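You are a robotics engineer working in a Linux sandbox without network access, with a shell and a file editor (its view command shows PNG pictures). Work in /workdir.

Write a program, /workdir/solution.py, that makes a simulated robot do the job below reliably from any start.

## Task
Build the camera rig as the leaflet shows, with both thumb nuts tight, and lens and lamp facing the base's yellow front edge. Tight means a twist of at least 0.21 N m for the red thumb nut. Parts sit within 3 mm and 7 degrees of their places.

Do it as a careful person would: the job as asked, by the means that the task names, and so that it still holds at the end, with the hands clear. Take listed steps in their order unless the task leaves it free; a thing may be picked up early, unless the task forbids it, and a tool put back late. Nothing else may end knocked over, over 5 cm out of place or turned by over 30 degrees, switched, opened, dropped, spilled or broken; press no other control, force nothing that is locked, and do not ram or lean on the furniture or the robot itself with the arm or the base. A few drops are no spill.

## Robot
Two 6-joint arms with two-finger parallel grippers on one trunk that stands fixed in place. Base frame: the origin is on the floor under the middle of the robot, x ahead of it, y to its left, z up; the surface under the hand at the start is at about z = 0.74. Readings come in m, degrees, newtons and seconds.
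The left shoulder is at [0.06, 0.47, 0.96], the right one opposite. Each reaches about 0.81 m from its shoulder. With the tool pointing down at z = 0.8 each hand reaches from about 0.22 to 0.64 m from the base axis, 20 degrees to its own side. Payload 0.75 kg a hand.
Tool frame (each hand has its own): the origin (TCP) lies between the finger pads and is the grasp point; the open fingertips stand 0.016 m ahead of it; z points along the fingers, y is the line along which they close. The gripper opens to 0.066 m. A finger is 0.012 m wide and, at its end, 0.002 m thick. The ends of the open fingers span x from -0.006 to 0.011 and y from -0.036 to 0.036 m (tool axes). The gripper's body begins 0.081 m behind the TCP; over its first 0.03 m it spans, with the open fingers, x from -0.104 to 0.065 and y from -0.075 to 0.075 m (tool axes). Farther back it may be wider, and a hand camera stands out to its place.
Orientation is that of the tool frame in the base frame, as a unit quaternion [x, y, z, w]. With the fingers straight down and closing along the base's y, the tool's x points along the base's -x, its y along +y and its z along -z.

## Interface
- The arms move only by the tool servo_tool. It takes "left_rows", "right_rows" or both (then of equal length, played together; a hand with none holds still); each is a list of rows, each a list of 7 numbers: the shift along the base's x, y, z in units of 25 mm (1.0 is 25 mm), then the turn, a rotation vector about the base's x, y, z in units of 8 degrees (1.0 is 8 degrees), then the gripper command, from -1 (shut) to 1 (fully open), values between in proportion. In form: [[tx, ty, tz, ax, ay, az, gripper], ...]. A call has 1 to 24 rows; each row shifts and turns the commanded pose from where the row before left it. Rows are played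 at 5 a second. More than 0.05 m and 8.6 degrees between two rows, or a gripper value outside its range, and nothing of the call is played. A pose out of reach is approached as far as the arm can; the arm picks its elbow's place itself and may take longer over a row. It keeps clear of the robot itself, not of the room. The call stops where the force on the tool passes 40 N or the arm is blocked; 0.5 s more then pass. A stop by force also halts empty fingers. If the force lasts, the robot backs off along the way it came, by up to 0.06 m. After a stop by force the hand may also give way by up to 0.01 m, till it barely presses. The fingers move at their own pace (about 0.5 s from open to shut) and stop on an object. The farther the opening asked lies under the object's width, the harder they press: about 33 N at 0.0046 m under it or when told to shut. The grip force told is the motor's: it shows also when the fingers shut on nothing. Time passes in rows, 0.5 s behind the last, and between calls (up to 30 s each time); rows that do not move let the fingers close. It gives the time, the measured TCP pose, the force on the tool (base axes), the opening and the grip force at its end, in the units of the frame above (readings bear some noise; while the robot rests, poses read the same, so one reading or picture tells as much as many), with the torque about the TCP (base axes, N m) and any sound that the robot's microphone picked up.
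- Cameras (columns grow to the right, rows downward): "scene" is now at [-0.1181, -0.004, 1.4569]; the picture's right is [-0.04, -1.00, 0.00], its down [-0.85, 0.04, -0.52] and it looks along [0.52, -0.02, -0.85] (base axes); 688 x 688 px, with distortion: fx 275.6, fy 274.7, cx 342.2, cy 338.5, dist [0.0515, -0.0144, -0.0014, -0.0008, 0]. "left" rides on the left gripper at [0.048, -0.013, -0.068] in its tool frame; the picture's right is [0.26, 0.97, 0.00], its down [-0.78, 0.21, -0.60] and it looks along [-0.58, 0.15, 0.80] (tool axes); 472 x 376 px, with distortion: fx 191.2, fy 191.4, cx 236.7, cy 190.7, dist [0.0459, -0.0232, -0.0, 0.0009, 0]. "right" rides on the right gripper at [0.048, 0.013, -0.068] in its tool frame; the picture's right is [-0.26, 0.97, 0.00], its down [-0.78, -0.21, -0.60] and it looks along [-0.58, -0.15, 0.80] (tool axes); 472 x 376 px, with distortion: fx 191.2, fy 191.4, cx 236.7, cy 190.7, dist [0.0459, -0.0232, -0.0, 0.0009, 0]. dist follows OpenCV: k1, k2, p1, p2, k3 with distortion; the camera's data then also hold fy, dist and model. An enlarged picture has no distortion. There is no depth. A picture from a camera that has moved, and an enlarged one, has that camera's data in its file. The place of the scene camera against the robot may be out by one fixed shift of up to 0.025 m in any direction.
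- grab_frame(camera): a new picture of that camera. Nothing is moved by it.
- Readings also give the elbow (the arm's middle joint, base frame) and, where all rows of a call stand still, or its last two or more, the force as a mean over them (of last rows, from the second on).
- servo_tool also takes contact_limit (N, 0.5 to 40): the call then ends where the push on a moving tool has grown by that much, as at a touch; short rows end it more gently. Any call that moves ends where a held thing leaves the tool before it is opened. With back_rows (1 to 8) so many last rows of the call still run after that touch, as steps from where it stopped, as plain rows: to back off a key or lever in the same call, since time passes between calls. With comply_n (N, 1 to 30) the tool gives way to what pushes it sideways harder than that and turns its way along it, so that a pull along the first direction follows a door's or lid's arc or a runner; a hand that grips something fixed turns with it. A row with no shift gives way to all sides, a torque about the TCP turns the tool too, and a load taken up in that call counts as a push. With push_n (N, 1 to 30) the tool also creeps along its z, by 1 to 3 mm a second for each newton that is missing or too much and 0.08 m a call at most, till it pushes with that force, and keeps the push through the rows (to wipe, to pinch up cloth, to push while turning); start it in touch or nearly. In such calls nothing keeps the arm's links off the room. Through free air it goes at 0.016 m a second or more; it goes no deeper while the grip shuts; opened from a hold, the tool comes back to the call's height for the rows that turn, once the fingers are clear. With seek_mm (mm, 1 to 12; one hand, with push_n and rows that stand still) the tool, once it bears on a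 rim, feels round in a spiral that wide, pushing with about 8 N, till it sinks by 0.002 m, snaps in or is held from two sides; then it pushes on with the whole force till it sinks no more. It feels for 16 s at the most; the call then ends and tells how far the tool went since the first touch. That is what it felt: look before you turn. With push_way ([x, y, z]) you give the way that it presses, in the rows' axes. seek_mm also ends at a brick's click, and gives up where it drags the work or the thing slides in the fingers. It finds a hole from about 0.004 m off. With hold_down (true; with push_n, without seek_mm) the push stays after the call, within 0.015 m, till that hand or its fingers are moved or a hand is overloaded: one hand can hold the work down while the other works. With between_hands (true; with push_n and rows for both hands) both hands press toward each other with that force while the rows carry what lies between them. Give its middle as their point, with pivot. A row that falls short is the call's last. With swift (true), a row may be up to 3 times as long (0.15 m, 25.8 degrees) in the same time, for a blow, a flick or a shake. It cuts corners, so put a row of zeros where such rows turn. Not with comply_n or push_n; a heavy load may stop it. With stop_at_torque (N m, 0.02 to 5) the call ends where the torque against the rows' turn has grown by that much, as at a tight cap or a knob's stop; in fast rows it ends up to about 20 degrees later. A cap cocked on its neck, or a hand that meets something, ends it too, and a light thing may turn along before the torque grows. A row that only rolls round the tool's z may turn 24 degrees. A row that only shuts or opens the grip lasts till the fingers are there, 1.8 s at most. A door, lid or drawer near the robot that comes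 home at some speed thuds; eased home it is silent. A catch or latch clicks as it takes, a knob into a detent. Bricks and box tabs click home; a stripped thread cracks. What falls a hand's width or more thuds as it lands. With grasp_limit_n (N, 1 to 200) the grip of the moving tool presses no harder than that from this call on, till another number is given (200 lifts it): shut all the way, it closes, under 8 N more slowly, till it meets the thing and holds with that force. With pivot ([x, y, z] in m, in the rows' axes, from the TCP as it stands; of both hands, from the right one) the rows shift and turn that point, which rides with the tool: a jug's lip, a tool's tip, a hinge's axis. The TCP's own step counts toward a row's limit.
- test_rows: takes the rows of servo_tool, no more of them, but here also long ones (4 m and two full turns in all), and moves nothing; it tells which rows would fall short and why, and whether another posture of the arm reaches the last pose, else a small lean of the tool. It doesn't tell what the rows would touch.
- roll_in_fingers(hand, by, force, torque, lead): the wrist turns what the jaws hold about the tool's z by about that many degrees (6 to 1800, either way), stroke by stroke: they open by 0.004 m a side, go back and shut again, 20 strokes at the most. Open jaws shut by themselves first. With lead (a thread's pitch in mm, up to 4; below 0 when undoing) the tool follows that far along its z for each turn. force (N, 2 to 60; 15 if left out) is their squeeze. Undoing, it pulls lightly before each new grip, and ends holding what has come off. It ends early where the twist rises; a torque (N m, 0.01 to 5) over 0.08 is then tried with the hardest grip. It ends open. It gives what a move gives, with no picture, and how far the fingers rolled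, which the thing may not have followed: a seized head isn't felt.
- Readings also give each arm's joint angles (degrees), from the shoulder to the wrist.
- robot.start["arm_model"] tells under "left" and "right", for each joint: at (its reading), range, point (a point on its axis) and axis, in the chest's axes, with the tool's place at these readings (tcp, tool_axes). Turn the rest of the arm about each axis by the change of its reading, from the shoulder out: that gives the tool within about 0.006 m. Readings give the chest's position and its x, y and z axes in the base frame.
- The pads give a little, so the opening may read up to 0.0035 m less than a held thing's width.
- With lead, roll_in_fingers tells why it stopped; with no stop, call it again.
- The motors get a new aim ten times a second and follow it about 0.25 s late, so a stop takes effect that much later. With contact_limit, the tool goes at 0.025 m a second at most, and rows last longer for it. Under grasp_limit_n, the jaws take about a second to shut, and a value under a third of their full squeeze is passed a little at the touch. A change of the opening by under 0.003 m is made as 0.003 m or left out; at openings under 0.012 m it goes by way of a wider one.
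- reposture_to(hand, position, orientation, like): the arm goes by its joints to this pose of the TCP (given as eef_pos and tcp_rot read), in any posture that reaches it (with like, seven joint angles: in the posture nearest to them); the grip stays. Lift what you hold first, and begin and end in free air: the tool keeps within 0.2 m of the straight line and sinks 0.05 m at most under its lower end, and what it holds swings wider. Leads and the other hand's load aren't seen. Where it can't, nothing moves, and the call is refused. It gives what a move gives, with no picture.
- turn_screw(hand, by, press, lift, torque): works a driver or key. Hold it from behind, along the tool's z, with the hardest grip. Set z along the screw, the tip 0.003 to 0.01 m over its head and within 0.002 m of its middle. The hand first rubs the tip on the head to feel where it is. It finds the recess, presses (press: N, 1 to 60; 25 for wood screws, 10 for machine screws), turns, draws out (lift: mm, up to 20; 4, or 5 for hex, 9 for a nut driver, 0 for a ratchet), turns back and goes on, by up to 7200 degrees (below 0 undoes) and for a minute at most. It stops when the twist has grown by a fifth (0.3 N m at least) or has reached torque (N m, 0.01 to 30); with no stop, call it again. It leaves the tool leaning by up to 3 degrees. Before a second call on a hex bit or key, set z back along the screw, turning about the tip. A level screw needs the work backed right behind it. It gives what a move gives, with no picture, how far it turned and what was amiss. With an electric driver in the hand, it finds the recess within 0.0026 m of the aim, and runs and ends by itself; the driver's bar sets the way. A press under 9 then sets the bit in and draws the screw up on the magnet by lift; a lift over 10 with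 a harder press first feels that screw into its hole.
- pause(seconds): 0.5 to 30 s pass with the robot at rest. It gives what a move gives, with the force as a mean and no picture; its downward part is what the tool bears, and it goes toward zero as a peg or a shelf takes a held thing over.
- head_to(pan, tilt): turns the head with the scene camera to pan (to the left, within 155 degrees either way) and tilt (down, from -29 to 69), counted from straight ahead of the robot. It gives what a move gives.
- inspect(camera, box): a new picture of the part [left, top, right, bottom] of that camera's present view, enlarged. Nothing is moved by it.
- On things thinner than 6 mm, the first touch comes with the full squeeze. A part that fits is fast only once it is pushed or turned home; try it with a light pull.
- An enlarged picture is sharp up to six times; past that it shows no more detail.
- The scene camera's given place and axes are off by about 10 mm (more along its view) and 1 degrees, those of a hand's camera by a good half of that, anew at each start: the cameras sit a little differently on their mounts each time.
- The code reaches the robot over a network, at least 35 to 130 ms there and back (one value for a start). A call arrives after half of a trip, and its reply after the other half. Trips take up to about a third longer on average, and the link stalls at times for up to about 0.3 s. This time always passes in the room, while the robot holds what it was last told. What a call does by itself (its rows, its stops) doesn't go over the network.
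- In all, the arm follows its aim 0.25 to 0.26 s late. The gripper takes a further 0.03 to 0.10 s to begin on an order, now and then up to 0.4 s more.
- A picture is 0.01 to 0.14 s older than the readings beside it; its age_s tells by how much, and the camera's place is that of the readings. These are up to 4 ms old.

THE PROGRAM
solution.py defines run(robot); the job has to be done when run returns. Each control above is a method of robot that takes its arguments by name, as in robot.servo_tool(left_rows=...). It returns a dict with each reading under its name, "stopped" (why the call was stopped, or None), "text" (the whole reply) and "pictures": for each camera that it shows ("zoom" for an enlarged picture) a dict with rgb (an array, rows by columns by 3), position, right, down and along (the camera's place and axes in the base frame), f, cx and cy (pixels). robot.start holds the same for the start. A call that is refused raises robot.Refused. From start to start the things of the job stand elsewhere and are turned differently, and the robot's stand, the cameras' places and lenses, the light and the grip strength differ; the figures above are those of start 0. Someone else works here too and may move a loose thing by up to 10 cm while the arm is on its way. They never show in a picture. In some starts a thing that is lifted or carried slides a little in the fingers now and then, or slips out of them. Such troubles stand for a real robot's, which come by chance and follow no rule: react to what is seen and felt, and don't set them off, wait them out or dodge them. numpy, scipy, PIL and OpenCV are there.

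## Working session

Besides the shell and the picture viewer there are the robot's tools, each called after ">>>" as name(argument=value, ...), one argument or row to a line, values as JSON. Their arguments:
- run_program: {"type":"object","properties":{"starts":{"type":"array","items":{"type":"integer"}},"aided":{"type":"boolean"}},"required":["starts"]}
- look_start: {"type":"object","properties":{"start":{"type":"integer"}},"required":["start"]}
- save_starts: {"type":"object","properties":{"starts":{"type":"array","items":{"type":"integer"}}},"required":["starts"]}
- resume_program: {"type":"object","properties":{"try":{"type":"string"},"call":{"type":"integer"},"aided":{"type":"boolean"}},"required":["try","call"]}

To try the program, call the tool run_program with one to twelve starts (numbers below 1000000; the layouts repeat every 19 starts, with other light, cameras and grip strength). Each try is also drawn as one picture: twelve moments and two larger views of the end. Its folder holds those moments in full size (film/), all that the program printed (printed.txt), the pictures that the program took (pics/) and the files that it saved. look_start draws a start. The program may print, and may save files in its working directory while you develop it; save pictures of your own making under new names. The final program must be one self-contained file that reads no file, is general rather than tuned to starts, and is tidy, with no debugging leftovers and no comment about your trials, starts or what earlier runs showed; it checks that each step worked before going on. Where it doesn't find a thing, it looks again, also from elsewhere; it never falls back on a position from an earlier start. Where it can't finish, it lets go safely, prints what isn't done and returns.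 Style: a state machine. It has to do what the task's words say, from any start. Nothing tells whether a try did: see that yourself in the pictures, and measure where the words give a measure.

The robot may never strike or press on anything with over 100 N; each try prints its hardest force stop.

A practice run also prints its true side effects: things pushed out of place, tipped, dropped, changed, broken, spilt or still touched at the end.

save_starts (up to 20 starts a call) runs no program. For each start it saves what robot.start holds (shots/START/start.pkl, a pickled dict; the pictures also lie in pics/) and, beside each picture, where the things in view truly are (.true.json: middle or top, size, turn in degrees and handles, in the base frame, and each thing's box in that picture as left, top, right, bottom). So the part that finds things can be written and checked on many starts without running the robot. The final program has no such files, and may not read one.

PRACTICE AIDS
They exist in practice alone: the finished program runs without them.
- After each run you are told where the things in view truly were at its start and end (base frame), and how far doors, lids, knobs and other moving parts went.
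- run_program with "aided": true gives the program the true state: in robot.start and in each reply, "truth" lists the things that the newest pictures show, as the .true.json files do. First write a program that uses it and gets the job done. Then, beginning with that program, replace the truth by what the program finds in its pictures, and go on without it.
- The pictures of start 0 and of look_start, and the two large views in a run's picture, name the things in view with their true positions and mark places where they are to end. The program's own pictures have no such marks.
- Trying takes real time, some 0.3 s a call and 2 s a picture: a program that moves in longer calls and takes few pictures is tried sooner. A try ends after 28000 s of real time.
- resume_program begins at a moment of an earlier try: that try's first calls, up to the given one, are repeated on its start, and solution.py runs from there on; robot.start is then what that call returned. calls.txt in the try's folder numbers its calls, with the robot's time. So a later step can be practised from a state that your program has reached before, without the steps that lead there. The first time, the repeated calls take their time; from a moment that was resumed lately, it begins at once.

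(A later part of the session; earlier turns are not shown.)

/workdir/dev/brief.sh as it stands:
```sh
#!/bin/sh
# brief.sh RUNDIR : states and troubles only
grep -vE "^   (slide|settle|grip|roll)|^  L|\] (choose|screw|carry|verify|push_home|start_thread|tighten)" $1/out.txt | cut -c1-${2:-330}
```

>>> run_program(
  starts=[57,58,59],
  aided=true,
)

```text
start 57: the program ran to its end; ended at 685 s after 605 calls; force stops 9, the hardest at 56 N; side effects: none; picture: runs/020_start57/film.png
truly, at the start (base frame, m): camera rig base middle [0.438, -0.029, 0.755], turned 161.0 degrees; square post middle [0.507, 0.21, 0.798], turned -101.0 degrees; square post middle [0.494, 0.142, 0.798], turned -101.0 degrees; blue cross bar middle [0.433, 0.301, 0.767], turned -11.0 degrees; camera cradle middle [0.548, -0.478, 0.759], turned -178.0 degrees; small camera middle [0.44, -0.29, 0.783], turned -70.0 degrees; small video lamp middle [0.429, 0.226, 0.783], turned -101.0 degrees; amber lamp filter middle [0.416, 0.162, 0.775], turned -101.0 degrees; stick microphone middle [0.624, -0.346, 0.751], turned 91.0 degrees; yellow windscreen middle [0.444, -0.408, 0.78], turned -90.0 degrees; green battery pack middle [0.359, -0.348, 0.772], turned -102.0 degrees; red thumb nut middle [0.345, 0.242, 0.767], turned -101.0 degrees; red thumb nut middle [0.332, 0.175, 0.767], turned -101.0 degrees; first gear tray middle [0.419, 0.227, 0.75], turned -101.0 degrees; second gear tray middle [0.439, -0.348, 0.75], turned -90.0 degrees; camera rig leaflet middle [0.72, -0.012, 0.873], turned -87.0 degrees
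truly, at the end (base frame, m): camera rig base middle [0.363, 0.005, 0.755], turned 149.0 degrees; square post middle [0.399, -0.092, 0.79], turned 149.0 degrees; square post middle [0.294, 0.011, 0.804], turned 149.0 degrees; blue cross bar middle [0.433, -0.019, 0.799], turned 67.0 degrees; camera cradle middle [0.548, -0.478, 0.759], turned -178.0 degrees; small camera middle [0.44, -0.29, 0.783], turned -70.0 degrees; small video lamp middle [0.428, 0.229, 0.783], turned -100.0 degrees; amber lamp filter middle [0.417, 0.165, 0.775], turned -100.0 degrees; stick microphone middle [0.624, -0.346, 0.751], turned 91.0 degrees; yellow windscreen middle [0.444, -0.408, 0.78], turned -90.0 degrees; green battery pack middle [0.38, 0.031, 0.773], turned 149.0 degrees; red thumb nut middle [0.416, -0.063, 0.837], turned 164.0 degrees; red thumb nut middle [0.332, 0.178, 0.767], turned -100.0 degrees; letter z block middle [0.532, 0.547, 0.753], turned -170.0 degrees

start 58: the program ran to its end; ended at 1105 s after 819 calls; force stops 0; side effects: none; picture: runs/020_start58/film.png
truly, at the start (base frame, m): camera rig base middle [0.464, -0.088, 0.755], turned -15.0 degrees; square post middle [0.536, 0.162, 0.798], turned -90.0 degrees; square post middle [0.536, 0.092, 0.798], turned -90.0 degrees; blue cross bar middle [0.446, 0.237, 0.767], turned 0.0 degrees; camera cradle middle [0.585, -0.303, 0.759], turned 21.0 degrees; small camera middle [0.432, -0.324, 0.783], turned -55.0 degrees; small video lamp middle [0.456, 0.162, 0.783], turned -90.0 degrees; amber lamp filter middle [0.456, 0.097, 0.775], turned -90.0 degrees; stick microphone middle [0.551, -0.426, 0.787], turned -75.0 degrees; yellow windscreen middle [0.466, -0.438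, 0.78], turned -75.0 degrees; green battery pack middle [0.368, -0.401, 0.772], turned -87.0 degrees; red thumb nut middle [0.371, 0.162, 0.767], turned -90.0 degrees; red thumb nut middle [0.371, 0.094, 0.767], turned -90.0 degrees; first gear tray middle [0.446, 0.162, 0.75], turned -90.0 degrees; second gear tray middle [0.446, -0.381, 0.75], turned -75.0 degrees
truly, at the end (base frame, m): camera rig base middle [0.346, -0.059, 0.755], turned -16.0 degrees; square post middle [0.295, -0.013, 0.804], turned 162.0 degrees; square post middle [0.413, -0.046, 0.804], turned -106.0 degrees; blue cross bar middle [0.354, -0.029, 0.842], turned -16.0 degrees; camera cradle middle [0.355, -0.029, 0.856], turned -16.0 degrees; small camera middle [0.354, -0.032, 0.889], turned -16.0 degrees; small video lamp middle [0.244, 0.002, 0.872], turned -16.0 degrees; amber lamp filter middle [0.242, -0.004, 0.892], turned 164.0 degrees; stick microphone middle [0.464, -0.059, 0.876], turned -85.0 degrees; yellow windscreen middle [0.464, -0.059, 0.909], turned 56.0 degrees; green battery pack middle [0.337, -0.09, 0.773], turned -15.0 degrees; red thumb nut middle [0.413, -0.046, 0.856], turned -152.0 degrees; red thumb nut middle [0.295, -0.013, 0.856], turned -38.0 degrees; letter z block middle [0.532, 0.547, 0.753], turned -170.0 degrees; letter p block middle [0.532, 0.483, 0.753], turned -98.0 degrees

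start 59: the program ran to its end; ended at 1183 s after 848 calls; force stops 0; side effects: none; picture: runs/020_start59/film.png
truly, at the start (base frame, m): camera rig base middle [0.522, -0.005, 0.755], turned -93.0 degrees; square post middle [0.584, 0.264, 0.798], turned -92.0 degrees; square post middle [0.581, 0.194, 0.798], turned -92.0 degrees; blue cross bar middle [0.496, 0.342, 0.767], turned -2.0 degrees; camera cradle middle [0.605, -0.17, 0.754], turned 153.0 degrees; small camera middle [0.505, -0.242, 0.783], turned -87.0 degrees; small video lamp middle [0.504, 0.266, 0.783], turned -92.0 degrees; amber lamp filter middle [0.502, 0.201, 0.775], turned -92.0 degrees; stick microphone middle [0.434, -0.461, 0.751], turned 163.0 degrees; yellow windscreen middle [0.474, -0.357, 0.78], turned -107.0 degrees; green battery pack middle [0.41, -0.274, 0.772], turned -119.0 degrees; red thumb nut middle [0.419, 0.269, 0.767], turned -92.0 degrees; red thumb nut middle [0.417, 0.201, 0.767], turned -92.0 degrees; first gear tray middle [0.494, 0.267, 0.75], turned -92.0 degrees; second gear tray middle [0.487, -0.298, 0.75], turned -107.0 degrees
truly, at the end (base frame, m): camera rig base middle [0.312, 0.004, 0.755], turned -93.0 degrees; square post middle [0.345, 0.063, 0.804], turned -94.0 degrees; square post middle [0.339, -0.06, 0.804], turned 175.0 degrees; blue cross bar middle [0.342, 0.002, 0.842], turned 88.0 degrees; camera cradle middle [0.342, 0.002, 0.856], turned 88.0 degrees; small camera middle [0.338, 0.003, 0.889], turned -92.0 degrees; small video lamp middle [0.347, 0.116, 0.872], turned -92.0 degrees; amber lamp filter middle [0.341, 0.116, 0.892], turned -92.0 degrees; stick microphone middle [0.338, -0.112, 0.876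], turned -59.0 degrees; yellow windscreen middle [0.338, -0.113, 0.909], turned -124.0 degrees; green battery pack middle [0.281, 0.006, 0.773], turned -93.0 degrees; red thumb nut middle [0.339, -0.06, 0.856], turned -98.0 degrees; red thumb nut middle [0.345, 0.063, 0.856], turned -73.0 degrees; letter z block middle [0.582, 0.597, 0.753], turned -170.0 degrees
```

```bash
cd /workdir; dev/brief.sh runs/020_start57 190 | head -70
```

```text
[0 #0] prepare 
[22 #16] locate 
 survey S0 tray+1 post+1 nut+1 nut+1 cradle+1 microphone+1 windscreen+2 (5s)
[64 #37] drag base right w42 c0.0 0
 survey S1 base moved 7 tray+1 post+1 nut+1 nut+1 cradle+1 microphone+1 windscreen+2 (1s)
[102 #63] drag base right w24 c0.0 0
 survey S2 tray+1 post+1 nut+1 nut+1 cradle+1 microphone+1 windscreen+2 (1s)
[139 #87] pick battery right w38 c0.7 0>0
[172 #112] insert 
  recapture battery rivals 0+24 moved 0.7 (0.4s)
[192 #137] pick post left w20 c0.5 14>15
  recapture post rivals 1+0 moved 0.0 (0.0s)
[227 #162] insert 
  recapture post rivals 0+24 moved 7.1 (0.4s)
[242 #178] insert 
[260 #202] insert 
[270 #215] insert 
[280 #225] insert 
  recapture post rivals 0+24 moved 1.0 (0.4s)
  recapture post rivals 0+24 moved 7.9 (0.4s)
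[298 #247] insert 
[309 #260] insert 
[324 #278] pick post left w20 c0.0 0>0
[346 #296] insert 
  recapture post rivals 0+24 moved 9.1 (0.4s)
   press 8 moved[-0.7 1.1 -6.5] F[2 -4 0]
   press 14 moved[-0.2 0.7 -5.4] F[2 -2 3]
   press 19 moved[-0.5 1.1 -5.7] F[2 -5 14]
[377 #340] pick bar left w28 c0.9 0>0
[400 #358] insert 
[409 #367] insert 
[418 #377] insert 
[433 #394] pick nut left w26 c0.4 14>15 via [36 -5 85]
  recapture nut rivals 1+0 moved 0.7 (0.0s)
  recapture nut rivals 0+24 moved 0.4 (0.4s)
[464 #417] lay_down 
[478 #431] pick nut right w26 c0.0 0>0
[512 #454] insert 
[545 #478] insert 
  recapture nut rivals 0+24 moved 9.8 (0.4s)
the nut has slid in the fingers
[559 #496] recover 
 survey S3 tray+1 nut+1 cradle+1 microphone+1 windscreen+2 (0s)
   !! servo_tool stopped in row 17 (right hand): the force on the tool passed its limit at 40 N (the readings are from after the stop); the commanded pose is now the measured one []
the right arm was stopped: stopped in row 17 (right hand): the force on the tool passed its limit at 40 N (the readings are from after the stop); the commanded pose is now the measured one
[570 #504] recover 
 survey S4 tray+1 nut+1 cradle+1 microphone+1 windscreen+2 (0s)
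   !! servo_tool stopped in row 7 (right hand): the force on the tool passed its limit at 40 N (the readings are from after the stop); the commanded pose is now the measured one []
the right arm was stopped: stopped in row 7 (right hand): the force on the tool passed its limit at 40 N (the readings are from after the stop); the commanded pose is now the measured one
[578 #512] recover 
  recapture base rivals 0+24 moved 0.2 (0.2s)
 survey S5 tray+1 nut+1 cradle+1 microphone+1 windscreen+2 (1s)
   !! servo_tool stopped in row 3 (right hand): the force on the tool passed its limit at 40 N (the readings are from after the stop); the commanded pose is now the measured one []
the right arm was stopped: stopped in row 3 (right hand): the force on the tool passed its limit at 40 N (the readings are from after the stop); the commanded pose is now the measured one
[586 #520] recover 
  recapture base rivals 0+24 moved 0.1 (0.2s)
 survey S6 tray+1 nut+1 cradle+1 microphone+1 windscreen+2 (1s)
   !! servo_tool stopped in row 10 (right hand): the force on the tool passed its limit at 42 N (the readings are from after the stop); the commanded pose is now the measured one []
the right arm was stopped: stopped in row 10 (right hand): the force on the tool passed its limit at 42 N (the readings are from after the stop); the commanded pose is now the measured one
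[595 #528] recover 
 survey S7 tray+1 nut+1 cradle+1 microphone+1 windscreen+2 (0s)
   !! servo_tool stopped in row 7 (right hand): the force on the tool passed its limit at 42 N (the readings are from after the stop); the commanded pose is now the measured one []
the right arm was stopped: stopped in row 7 (right hand): the force on the tool passed its limit at 42 N (the readings are from after the stop); the commanded pose is now the measured one
[603 #536] recover 
 survey S8 tray+1 nut+1 cradle+1 microphone+1 windscreen+2 (0s)
   !! servo_tool stopped in row 5 (right hand): the force on the tool passed its limit at 42 N (the readings are from after the stop); the commanded pose is now the measured one []
the right arm was stopped: stopped in row 5 (right hand): the force on the tool passed its limit at 42 N (the readings are from after the stop); the commanded pose is now the measured one
[610 #544] recover 
 survey S9 tray+1 nut+1 cradle+1 microphone+1 windscreen+2 (0s)
   !! servo_tool stopped in row 24 (right hand): the force on the tool passed its limit at 56 N (the readings are from after the stop); the commanded pose is now the measured one []
```

```bash
cd /workdir; for s in 58 59; do dev/brief.sh runs/020_start$s 420 | grep -vE "\] (insert|lay_down)|recapture|survey S0|torque grew" ; done
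```

```text
[0 #0] prepare 
[21 #16] locate 
[62 #37] drag base right w13 c0.0 0
 survey S1 tray moved 6 tray+3 post+1 nut+1 nut+1 cradle+1 windscreen+2 (2s)
[97 #62] drag base right w42 c0.0 0
 survey S2 base moved 9 tray+3 post+1 nut+1 nut+1 cradle+1 windscreen+2 (2s)
[144 #94] pick battery right w38 c0.1 0>0
[183 #133] pick post left w20 c0.2 15>15
[229 #177] pick post left w20 c0.8 29>30
[270 #223] pick bar left w28 c0.8 14>15
[306 #261] pick nut left w26 c0.1 0>0
[504 #367] pick nut left w26 c0.2 0>0 via [31 1 85]
[535 #400] pick nut right w26 c0.0 0>0
[829 #577] pick lamp left w16 c0.0 0>0
[881 #618] pick cradle right w38 c0.1 14>14
[930 #660] pick microphone right w22 c0.1 14>14
[968 #697] pick filter left w4 c0.1 0>0
[1016 #739] pick camera right w56 c0.2 0>0
[1054 #775] pick windscreen right w32 c0.1 14>14
[1096 #813] check 
 final bat 0.60/0.4/1 pos 0.39/0.5/1 pos 0.60/0.3/1 bar 0.57/1.2/0 nut 0.60/0.5/1 nut 0.60/0.3/0 lam 0.60/1.2/0 cra 0.57/0.8/0 mic 0.60/0.4/0 fil 0.60/0.5/0 cam 0.60/0.6/1 win 0.60/0.4/0
[1102 #816] finish 
[1105 #818] report 
The rig is built.
VERDICT base [0.346, -0.059, 0.755] -16.0 | batt[-0.1 -0.1 0.0] y0 t0 | post[0.3 0.2 -0.5] y178 t0 | post[-1.2 1.0 -0.5] y-90 t0 | bar[-0.6 1.0 0.0] y0 t0 | nut[0.3 0.2 -0.5] y-22 t0 | nut[-1.2 1.0 -0.5] y-136 t0 | lamp[-0.9 1.4 0.0] y0 t0 | crad[0.4 1.3 0.0] y0 t0 | micr[-0.6 2.5 -0.5] y-69 t0 | filt[-1.1 1.9 0.0] y-180 t0 | came[0.2 2.3 -0.3] y0 t0 | wind[-0.6 2.5 -1.0] y72 t0
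END t=1105 calls=819 cpu=56
[0 #0] prepare 
[21 #16] locate 
[64 #37] drag base left w13 c0.0 14^
 survey S1 base moved 6 battery+1 post+1 nut+1 nut+1 windscreen+2 (1s)
[123 #72] pick battery right w38 c0.1 0>0
[162 #110] pick post left w20 c0.1 0>0
[213 #157] pick post left w20 c0.2 15>14
[265 #212] pick bar left w28 c0.5 0>0
[309 #254] pick nut left w26 c0.1 0>0
[532 #375] pick nut left w26 c0.2 0>0 via [33 -2 85]
[577 #415] pick nut right w26 c0.0 0>0
[805 #535] pick lamp left w16 c0.0 0>0
[853 #582] pick cradle right w14 c2.3 28>28 via [46 -51 75]
[913 #621] pick cradle right w4 c2.1 60>0
the cradle is not between the fingers
[936 #636] recover 
 survey S2 cradle moved 38 windscreen+2 (6s)
[949 #646] pick cradle right w4 c2.9 61>0
[1002 #688] pick microphone right w22 c2.2 29^>60
[1043 #725] pick filter left w4 c0.0 0>0
[1092 #767] pick camera right w56 c0.4 15>15
[1134 #805] pick windscreen right w32 c0.0 0>0
[1173 #842] check 
 final bat 0.58/1.0/1 pos 0.60/0.2/1 pos 0.60/0.2/2 bar 0.62/0.6/1 nut 0.60/0.5/0 nut 0.60/0.5/1 lam 0.60/1.0/1 cra 0.61/0.6/1 mic 0.60/0.2/0 fil 0.61/0.8/0 cam 0.61/1.0/0 win 0.61/0.5/0
[1180 #845] finish 
[1183 #847] report 
The rig is built.
VERDICT base [0.312, 0.004, 0.755] -93.0 | batt[-0.4 1.1 0.0] y0 t0 | post[1.4 -0.1 -0.5] y0 t0 | post[0.5 0.3 -0.5] y-91 t0 | bar[0.4 0.1 0.0] y-178 t0 | nut[1.4 -0.1 -0.5] y20 t0 | nut[0.5 0.3 -0.5] y-4 t0 | lamp[0.3 0.0 0.0] y0 t0 | crad[0.4 0.1 0.0] y-178 t0 | micr[0.5 2.0 -0.5] y33 t0 | filt[0.6 0.8 0.0] y0 t0 | came[-0.4 0.2 -0.3] y0 t0 | wind[1.5 2.1 -1.0] y-31 t0
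END t=1183 calls=848 cpu=73
```

```bash
cd /workdir; awk '/^\[192 /,/^\[377 /' runs/020_start57/out.txt | grep -vE "^   (settle)" | cut -c1-120 | awk 'NR<=48 || /^\[3[0-9][0-9]/ {p=1} {if(NR<=48||f)print} /^\[309 /{f=1}'
```

```text
[192 #134] verify 
  L21 ag0.76 h0.1/0.0 s0.67 f0.62 d1.0/0.3 off[-0.4 0.3 0.8]/1.8 E[-0 0 1] t0
[192 #137] choose 
[192 #137] pick post left w20 c0.5 14>15
  L22 ag0.77 h2.2/0.2 s0.78 f0.64 d1.4/1.1 E[1 2 1] t0
  recapture post rivals 1+0 moved 0.0 (0.0s)
  L23 ag0.77 h0.1/0.0 s0.79 f0.65 d0.1/0.2 E[1 3 1] t0
   slide [-0.1 -0.8 -0.5]/0.3
  L24 ag0.74 h0.3/0.1 s0.78 f0.65 d0.1/0.3 E[0 2 1] t0
   slide [0.8 -1.2 0.7]/0.2
  L25 ag0.70 h0.1/0.0 s0.66 f0.51 d0.2/0.4 E[-0 3 1] t0
   grip 19.1 33N
   slide [2.5 -0.9 6.0]/0.8
  L26 ag0.75 h0.2/0.1 s0.70 f0.53 d1.1/1.2 E[0 2 -0] t1
[220 #157] carry 
  L27 ag0.78 h3.0/0.3 s0.66 f0.55 d0.4/0.9 off[0.3 -5.4 45.7]/1.0 E[1 -1 -1] t1
[227 #162] insert 
   slide [0.4 -0.4 4.0]/0.2
  L28 ag0.77 h0.3/0.1 s0.68 f0.51 d2.2/1.7 off[-2.6 0.7 20.9]/1.8 E[0 0 -1] t1
  L29 ag0.74 h0.3/0.0 s0.57 f0.36 d4.6/3.7 off[-4.7 0.6 24.0]/3.4 E[-1 -0 -2] t2
  recapture post rivals 0+24 moved 7.1 (0.4s)
  L30 ag0.78 h0.2/0.1 s0.68 f0.52 d0.4/0.8 off[1.5 -1.6 25.4]/2.1 E[1 -0 -0] t2
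   slide [-1.5 -1.1 -4.3]/0.3 F[-0 -0 7]
[242 #178] insert 
   slide [1.0 -1.5 5.1]/0.4 F[0 -0 -4]
   slide [-2.8 2.2 -3.0]/0.9
  L31 ag0.78 h0.4/0.1 s0.68 f0.54 d0.5/0.7 off[2.4 -2.7 27.7]/0.7 E[1 0 0] t1
  L32 ag0.79 h0.1/0.1 s0.68 f0.47 d0.3/0.2 off[3.0 -4.6 26.9]/0.8 E[1 0 -1] t1
  L33 ag0.78 h0.1/0.0 s0.69 f0.50 d0.3/0.2 off[0.7 -1.4 25.7]/0.2 E[0 -0 0] t1
   slide [-2.6 3.1 -5.3]/0.6 F[1 -4 7]
[260 #202] insert 
   slide [-1.0 2.4 3.1]/0.4 F[-0 -1 -4]
   slide [-2.2 2.7 1.3]/0.8
  L34 ag0.78 h0.2/0.1 s0.70 f0.53 d1.4/1.0 off[0.9 -3.0 23.7]/0.7 E[0 -1 0] t0
  L35 ag0.78 h0.1/0.0 s0.69 f0.49 d0.2/0.3 off[0.3 -1.0 24.4]/0.7 E[1 0 -0] t0
   slide [-2.7 2.8 -6.5]/0.9 F[1 -4 6]
[270 #215] insert 
   slide [1.3 0.8 1.1]/0.4 F[-0 0 -4]
   slide [-0.3 1.3 0.8]/0.3
  L36 ag0.77 h0.4/0.1 s0.67 f0.50 d0.2/0.1 off[0.5 -1.2 24.5]/0.4 E[0 0 -0] t0
   slide [0.5 0.7 -5.2]/0.4 F[-5 6 4]
[280 #225] insert 
   slide [1.9 0.2 0.7]/0.3 F[1 -1 -4]
   slide [-0.7 3.6 -7.9]/1.0
  L37 ag0.78 h0.4/0.1 s0.66 f0.47 d0.7/0.7 off[-0.5 -3.5 32.3]/0.6 E[0 0 -0] t0
  L38 ag0.77 h0.1/0.1 s0.64 f0.50 d3.3/2.7 off[-4.2 0.9 23.4]/3.0 E[0 0 -0] t0
  recapture post rivals 0+24 moved 1.0 (0.4s)
  L39 ag0.77 h0.0/0.0 s0.64 f0.48 d0.1/1.0 off[-4.3 0.9 23.6]/2.7 E[-0 0 -0] t0
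   slide [-0.3 -0.6 1.7]/0.2 F[0 -1 -3]
   slide [-1.1 1.9 -2.7]/0.5
  L44 ag0.77 h0.1/0.1 s0.66 f0.52 d0.2/0.3 off[0.8 -1.0 27.3]/0.6 E[0 -0 -0] t1
   slide [0.1 0.6 -0.8]/0.1 F[2 -1 2]
[315 #267] push_home 
   slide [-0.8 0.3 -0.8]/0.1 F[1 1 2]
   slide [-0.9 0.3 -3.8]/0.2 F[-1 1 7]
  L45 ag0.78 h0.4/0.1 s0.66 f0.52 d0.5/0.2 off[0.1 -0.6 0.2]/0.4 E[1 -0 -0] t1
   slide [0.2 0.6 1.0]/0.2
[324 #275] verify 
  L46 ag0.80 h0.3/0.1 s0.71 f0.56 d1.4/1.1 off[0.3 -0.3 -1.1]/0.7 E[1 -0 -1] t0
[324 #278] choose 
[324 #278] pick post left w20 c0.0 0>0
  L47 ag0.74 h0.3/0.1 s0.77 f0.64 d1.1/0.4 E[0 1 1] t0
   slide [0.2 0.9 0.4]/0.4
  L48 ag0.76 h0.4/0.1 s0.80 f0.63 d0.6/0.2 E[1 1 1] t0
   slide [-0.1 0.7 0.1]/0.4
  L49 ag0.80 h0.3/0.1 s0.83 f0.71 d0.4/0.4 E[1 1 1] t0
   grip 19.1 33N
   slide [2.2 -1.1 3.0]/0.4
  L50 ag0.72 h0.2/0.1 s0.73 f0.57 d1.1/0.9 E[1 1 1] t1
[340 #292] carry 
  L51 ag0.74 h2.1/0.2 s0.77 f0.71 d0.5/0.8 off[-0.6 -1.6 42.0]/1.0 E[0 -0 -1] t0
[346 #296] insert 
   slide [0.8 0.0 2.4]/0.4
  L52 ag0.74 h0.3/0.1 s0.76 f0.71 d2.2/1.8 off[-3.1 -0.2 20.8]/2.0 E[-1 -1 -2] t0
  L53 ag0.71 h0.2/0.1 s0.64 f0.59 d2.5/1.8 off[-2.4 0.9 26.3]/1.8 E[-1 -1 -1] t2
  L54 ag0.69 h0.1/0.1 s0.59 f0.50 d4.6/3.9 off[-2.3 3.8 25.2]/3.7 E[-2 -0 -3] t4
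  recapture post rivals 0+24 moved 9.1 (0.4s)
  L55 ag0.74 h0.1/0.0 s0.75 f0.70 d0.2/0.5 off[4.7 -0.4 27.2]/3.6 E[-0 -1 -0] t4
   slide [-1.6 0.7 -3.7]/0.5 F[1 -0 9]
[364 #318] push_home 
   slide [-1.3 1.8 -11.4]/0.7 F[-2 8 14]
  L56 ag0.74 h0.2/0.1 s0.74 f0.66 d2.2/1.8 off[-0.5 -0.6 16.4]/1.1 E[0 -1 -1] t1
   press 8 moved[-0.7 1.1 -6.5] F[2 -4 0]
  L57 ag0.74 h0.2/0.0 s0.76 f0.67 d0.1/0.7 off[-1.0 0.6 10.1]/1.7 E[-0 -1 -2] t1
   press 14 moved[-0.2 0.7 -5.4] F[2 -2 3]
  L58 ag0.74 h0.1/0.1 s0.75 f0.66 d0.3/0.8 off[-1.0 0.7 4.8]/1.1 E[1 -1 -1] t1
   press 19 moved[-0.5 1.1 -5.7] F[2 -5 14]
  L59 ag0.75 h0.1/0.0 s0.74 f0.65 d2.2/2.1 off[-1.0 0.3 -0.4]/0.8 E[-0 -1 -1] t2
   slide [0.4 -0.5 -0.2]/0.2
[377 #337] verify 
```

```bash
cd /workdir; awk '/^\[377 #340\] pick/,/^\[570 /' runs/020_start57/out.txt | cut -c1-120 | awk '/^\[400 /{f=1} /^\[433 .*pick/{f=0} /^\[478 .*pick/{f=1} f'; dev/brief.sh runs/020_start57 150 | tail -22 | grep -v "survey\|arm was stopped"
```

```text
[400 #358] insert 
   slide [-1.2 -0.2 1.2]/0.6
  L66 ag0.78 h0.1/0.0 s0.78 f0.63 d0.1/0.2 off[0.6 0.6 27.4]/0.5 E[0 -1 0] t0
   settle [1.3 1.0 0.1]/0.8
   slide [-1.4 2.1 -7.0]/0.8 F[3 -5 10]
[409 #367] insert 
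   slide [0.2 0.1 -0.1]/0.2 F[-0 0 -5]
   slide [-0.5 0.3 -1.0]/0.1
  L67 ag0.79 h0.1/0.0 s0.79 f0.67 d0.1/0.6 off[-0.1 0.2 29.6]/0.7 E[1 0 -0] t1
   settle [0.3 0.2 1.6]/0.2
   slide [-0.7 0.4 -6.8]/0.4 F[3 -4 10]
[418 #377] insert 
   slide [1.7 -1.7 1.1]/0.6 F[0 -1 -4]
   slide [-0.4 0.6 -1.7]/0.3
  L68 ag0.78 h0.6/0.1 s0.79 f0.66 d0.2/0.7 off[-0.1 -1.0 30.8]/0.6 E[1 -0 1] t0
   settle [0.2 0.5 -2.3]/0.6
   slide [0.8 -2.0 1.4]/0.4 F[1 -2 0]
[424 #383] push_home 
   slide [0.9 -1.5 1.3]/0.6 F[2 -2 2]
   slide [-0.4 -0.3 -4.0]/0.3 F[2 -3 8]
  L69 ag0.77 h0.4/0.1 s0.78 f0.63 d0.1/0.3 off[-0.3 0.5 -0.1]/0.5 E[0 -1 -0] t0
   grip 35.3 0N
   slide [2.1 -1.4 -1.3]/0.3
[433 #391] verify 
  L70 ag0.77 h0.6/0.1 s0.79 f0.63 d0.3/0.3 off[-0.3 0.6 0.2]/0.2 E[0 -1 0] t0
[433 #394] choose 
[478 #431] pick nut right w26 c0.0 0>0
  L80 ag0.68 h1.0/0.2 s0.63 f0.63 d1.2/0.7 off[-28.7 19.0 1.0]/0.1 E[-0 -1 1] t0
   slide [0.3 2.8 -0.2]/0.5
  L81 ag0.70 h0.3/0.2 s0.65 f0.64 d0.2/0.2 off[-29.4 19.2 1.1]/0.4 E[-1 -0 2] t0
   settle [0.8 0.0 -0.5]/1.1
   slide [0.5 4.4 3.2]/0.4
  L82 ag0.72 h0.0/0.1 s0.74 f0.68 d0.5/0.2 off[-29.3 19.2 1.0]/0.5 E[-0 -1 1] t0
   settle [-0.3 0.8 -0.5]/0.1
   grip 25.4 33N
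   slide [1.2 0.3 -0.2]/0.6
  L83 ag0.73 h0.5/0.1 s0.71 f0.64 d0.4/0.2 off[-30.1 18.6 46.7]/0.6 E[-0 -0 1] t0
[504 #449] carry 
  L84 ag0.76 h1.5/0.6 s0.73 f0.67 d0.1/0.1 off[5.3 -1.7 23.5]/2.4 E[0 -1 1] t2
[512 #454] insert 
   slide [2.7 -3.3 -10.3]/1.1
  L85 ag0.75 h0.1/0.1 s0.74 f0.67 d0.0/0.1 off[-2.2 1.9 24.8]/0.7 E[-0 0 1] t1
   settle [0.0 -0.4 1.5]/1.1
  L86 ag0.76 h0.1/0.0 s0.73 f0.66 d0.1/0.3 off[1.2 -1.0 13.4]/1.3 E[1 0 1] t1
   settle [-0.9 0.5 -1.2]/1.4
   slide [-0.1 -2.3 -5.1]/0.5 F[2 1 8]
[525 #470] start_thread 
  L87 ag0.74 h1.0/0.2 s0.68 f0.54 d0.4/1.6 off[-1.6 1.2 7.8]/1.4 E[0 1 1] t1
   slide [1.1 -0.3 -0.5]/0.4
[545 #478] insert 
   slide [-2.9 -5.8 -13.1]/2.0
  L88 ag0.61 h0.7/0.5 s0.73 f0.68 d0.6/0.2 off[3.5 5.3 27.8]/2.3 E[0 -1 1] t2
   settle [-1.5 -3.0 -12.2]/1.5
  L89 ag0.61 h0.0/0.1 s0.72 f0.67 d0.7/2.1 off[2.0 1.7 27.5]/3.4 E[1 -0 1] t4
   settle [-0.9 -0.3 -3.5]/0.5
  L90 ag0.53 h0.0/0.0 s0.21 f0.18 d0.0/0.0 off[1.4 -0.9 18.4]/0.5 E[1 -1 -7] t5
  recapture nut rivals 0+24 moved 9.8 (0.4s)
  L91 ag0.61 h0.2/0.1 s0.73 f0.63 d0.1/0.4 off[0.9 -0.1 26.9]/5.6 E[0 -0 1] t5
the nut has slid in the fingers
[559 #496] recover 
   grip 24.8 33N
 survey S3 tray+1 nut+1 cradle+1 microphone+1 windscreen+2 (0s)
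[565 #503] carry 
   !! servo_tool stopped in row 17 (right hand): the force on the tool passed its limit at 40 N (the readings are from a
the right arm was stopped: stopped in row 17 (right hand): the force on the tool passed its limit at 40 N (the readings 
[570 #504] recover 
   !! servo_tool stopped in row 6 (right hand): the force on the tool passed its limit at 48 N (the readings are from after the stop); the commanded p
[630 #560] recover 
   !! servo_tool stopped in row 5 (right hand): the force on the tool passed its limit at 54 N (the readings are from after the stop); the commanded p
[637 #568] recover 
  recapture nut rivals 0+24 moved 14.4 (0.4s)
[646 #579] lay_down 
  recapture nut rivals 0+24 moved 13.5 (0.4s)
  recapture nut rivals 0+24 moved 7.5 (0.3s)
   !! servo_tool stopped in row 1 (right hand): the held thing left the tool; the commanded pose is now the measured one []
[661 #591] recover 
[677 #602] finish 
[685 #604] report 
Not done: nut, nut, lamp, cradle, microphone, filter, camera, windscreen
VERDICT base [0.363, 0.005, 0.755] 149.0 | batt[-1.2 1.2 0.0] y0 t0 | post[-18.8 34.6 -14.5] y0 t35 | post[0.2 0.4 -0.5] y0 t0 | bar[-72.4 -45.5 -43.0
END t=685 calls=605 cpu=52
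```

```bash
cd /workdir && ls && wc -l src/*.py && cat build.sh
```

```text
__pycache__
build.sh
dev
pics
runs
shots
solution.py
src
start0
   105 src/00_head.py
   163 src/10_shapes.py
   106 src/20_parts.py
   329 src/30_vision.py
   295 src/40_arms.py
    65 src/45_cameras.py
   305 src/50_bench.py
   140 src/60_sight.py
   322 src/70_plan.py
   424 src/80_job.py
  2254 total
#!/bin/sh
# build.sh [dev file...] : concatenates src and optional dev hooks into solution.py
cd /workdir; cat src/*.py "$@" > solution.py; python3 -m py_compile solution.py && wc -l solution.py
```

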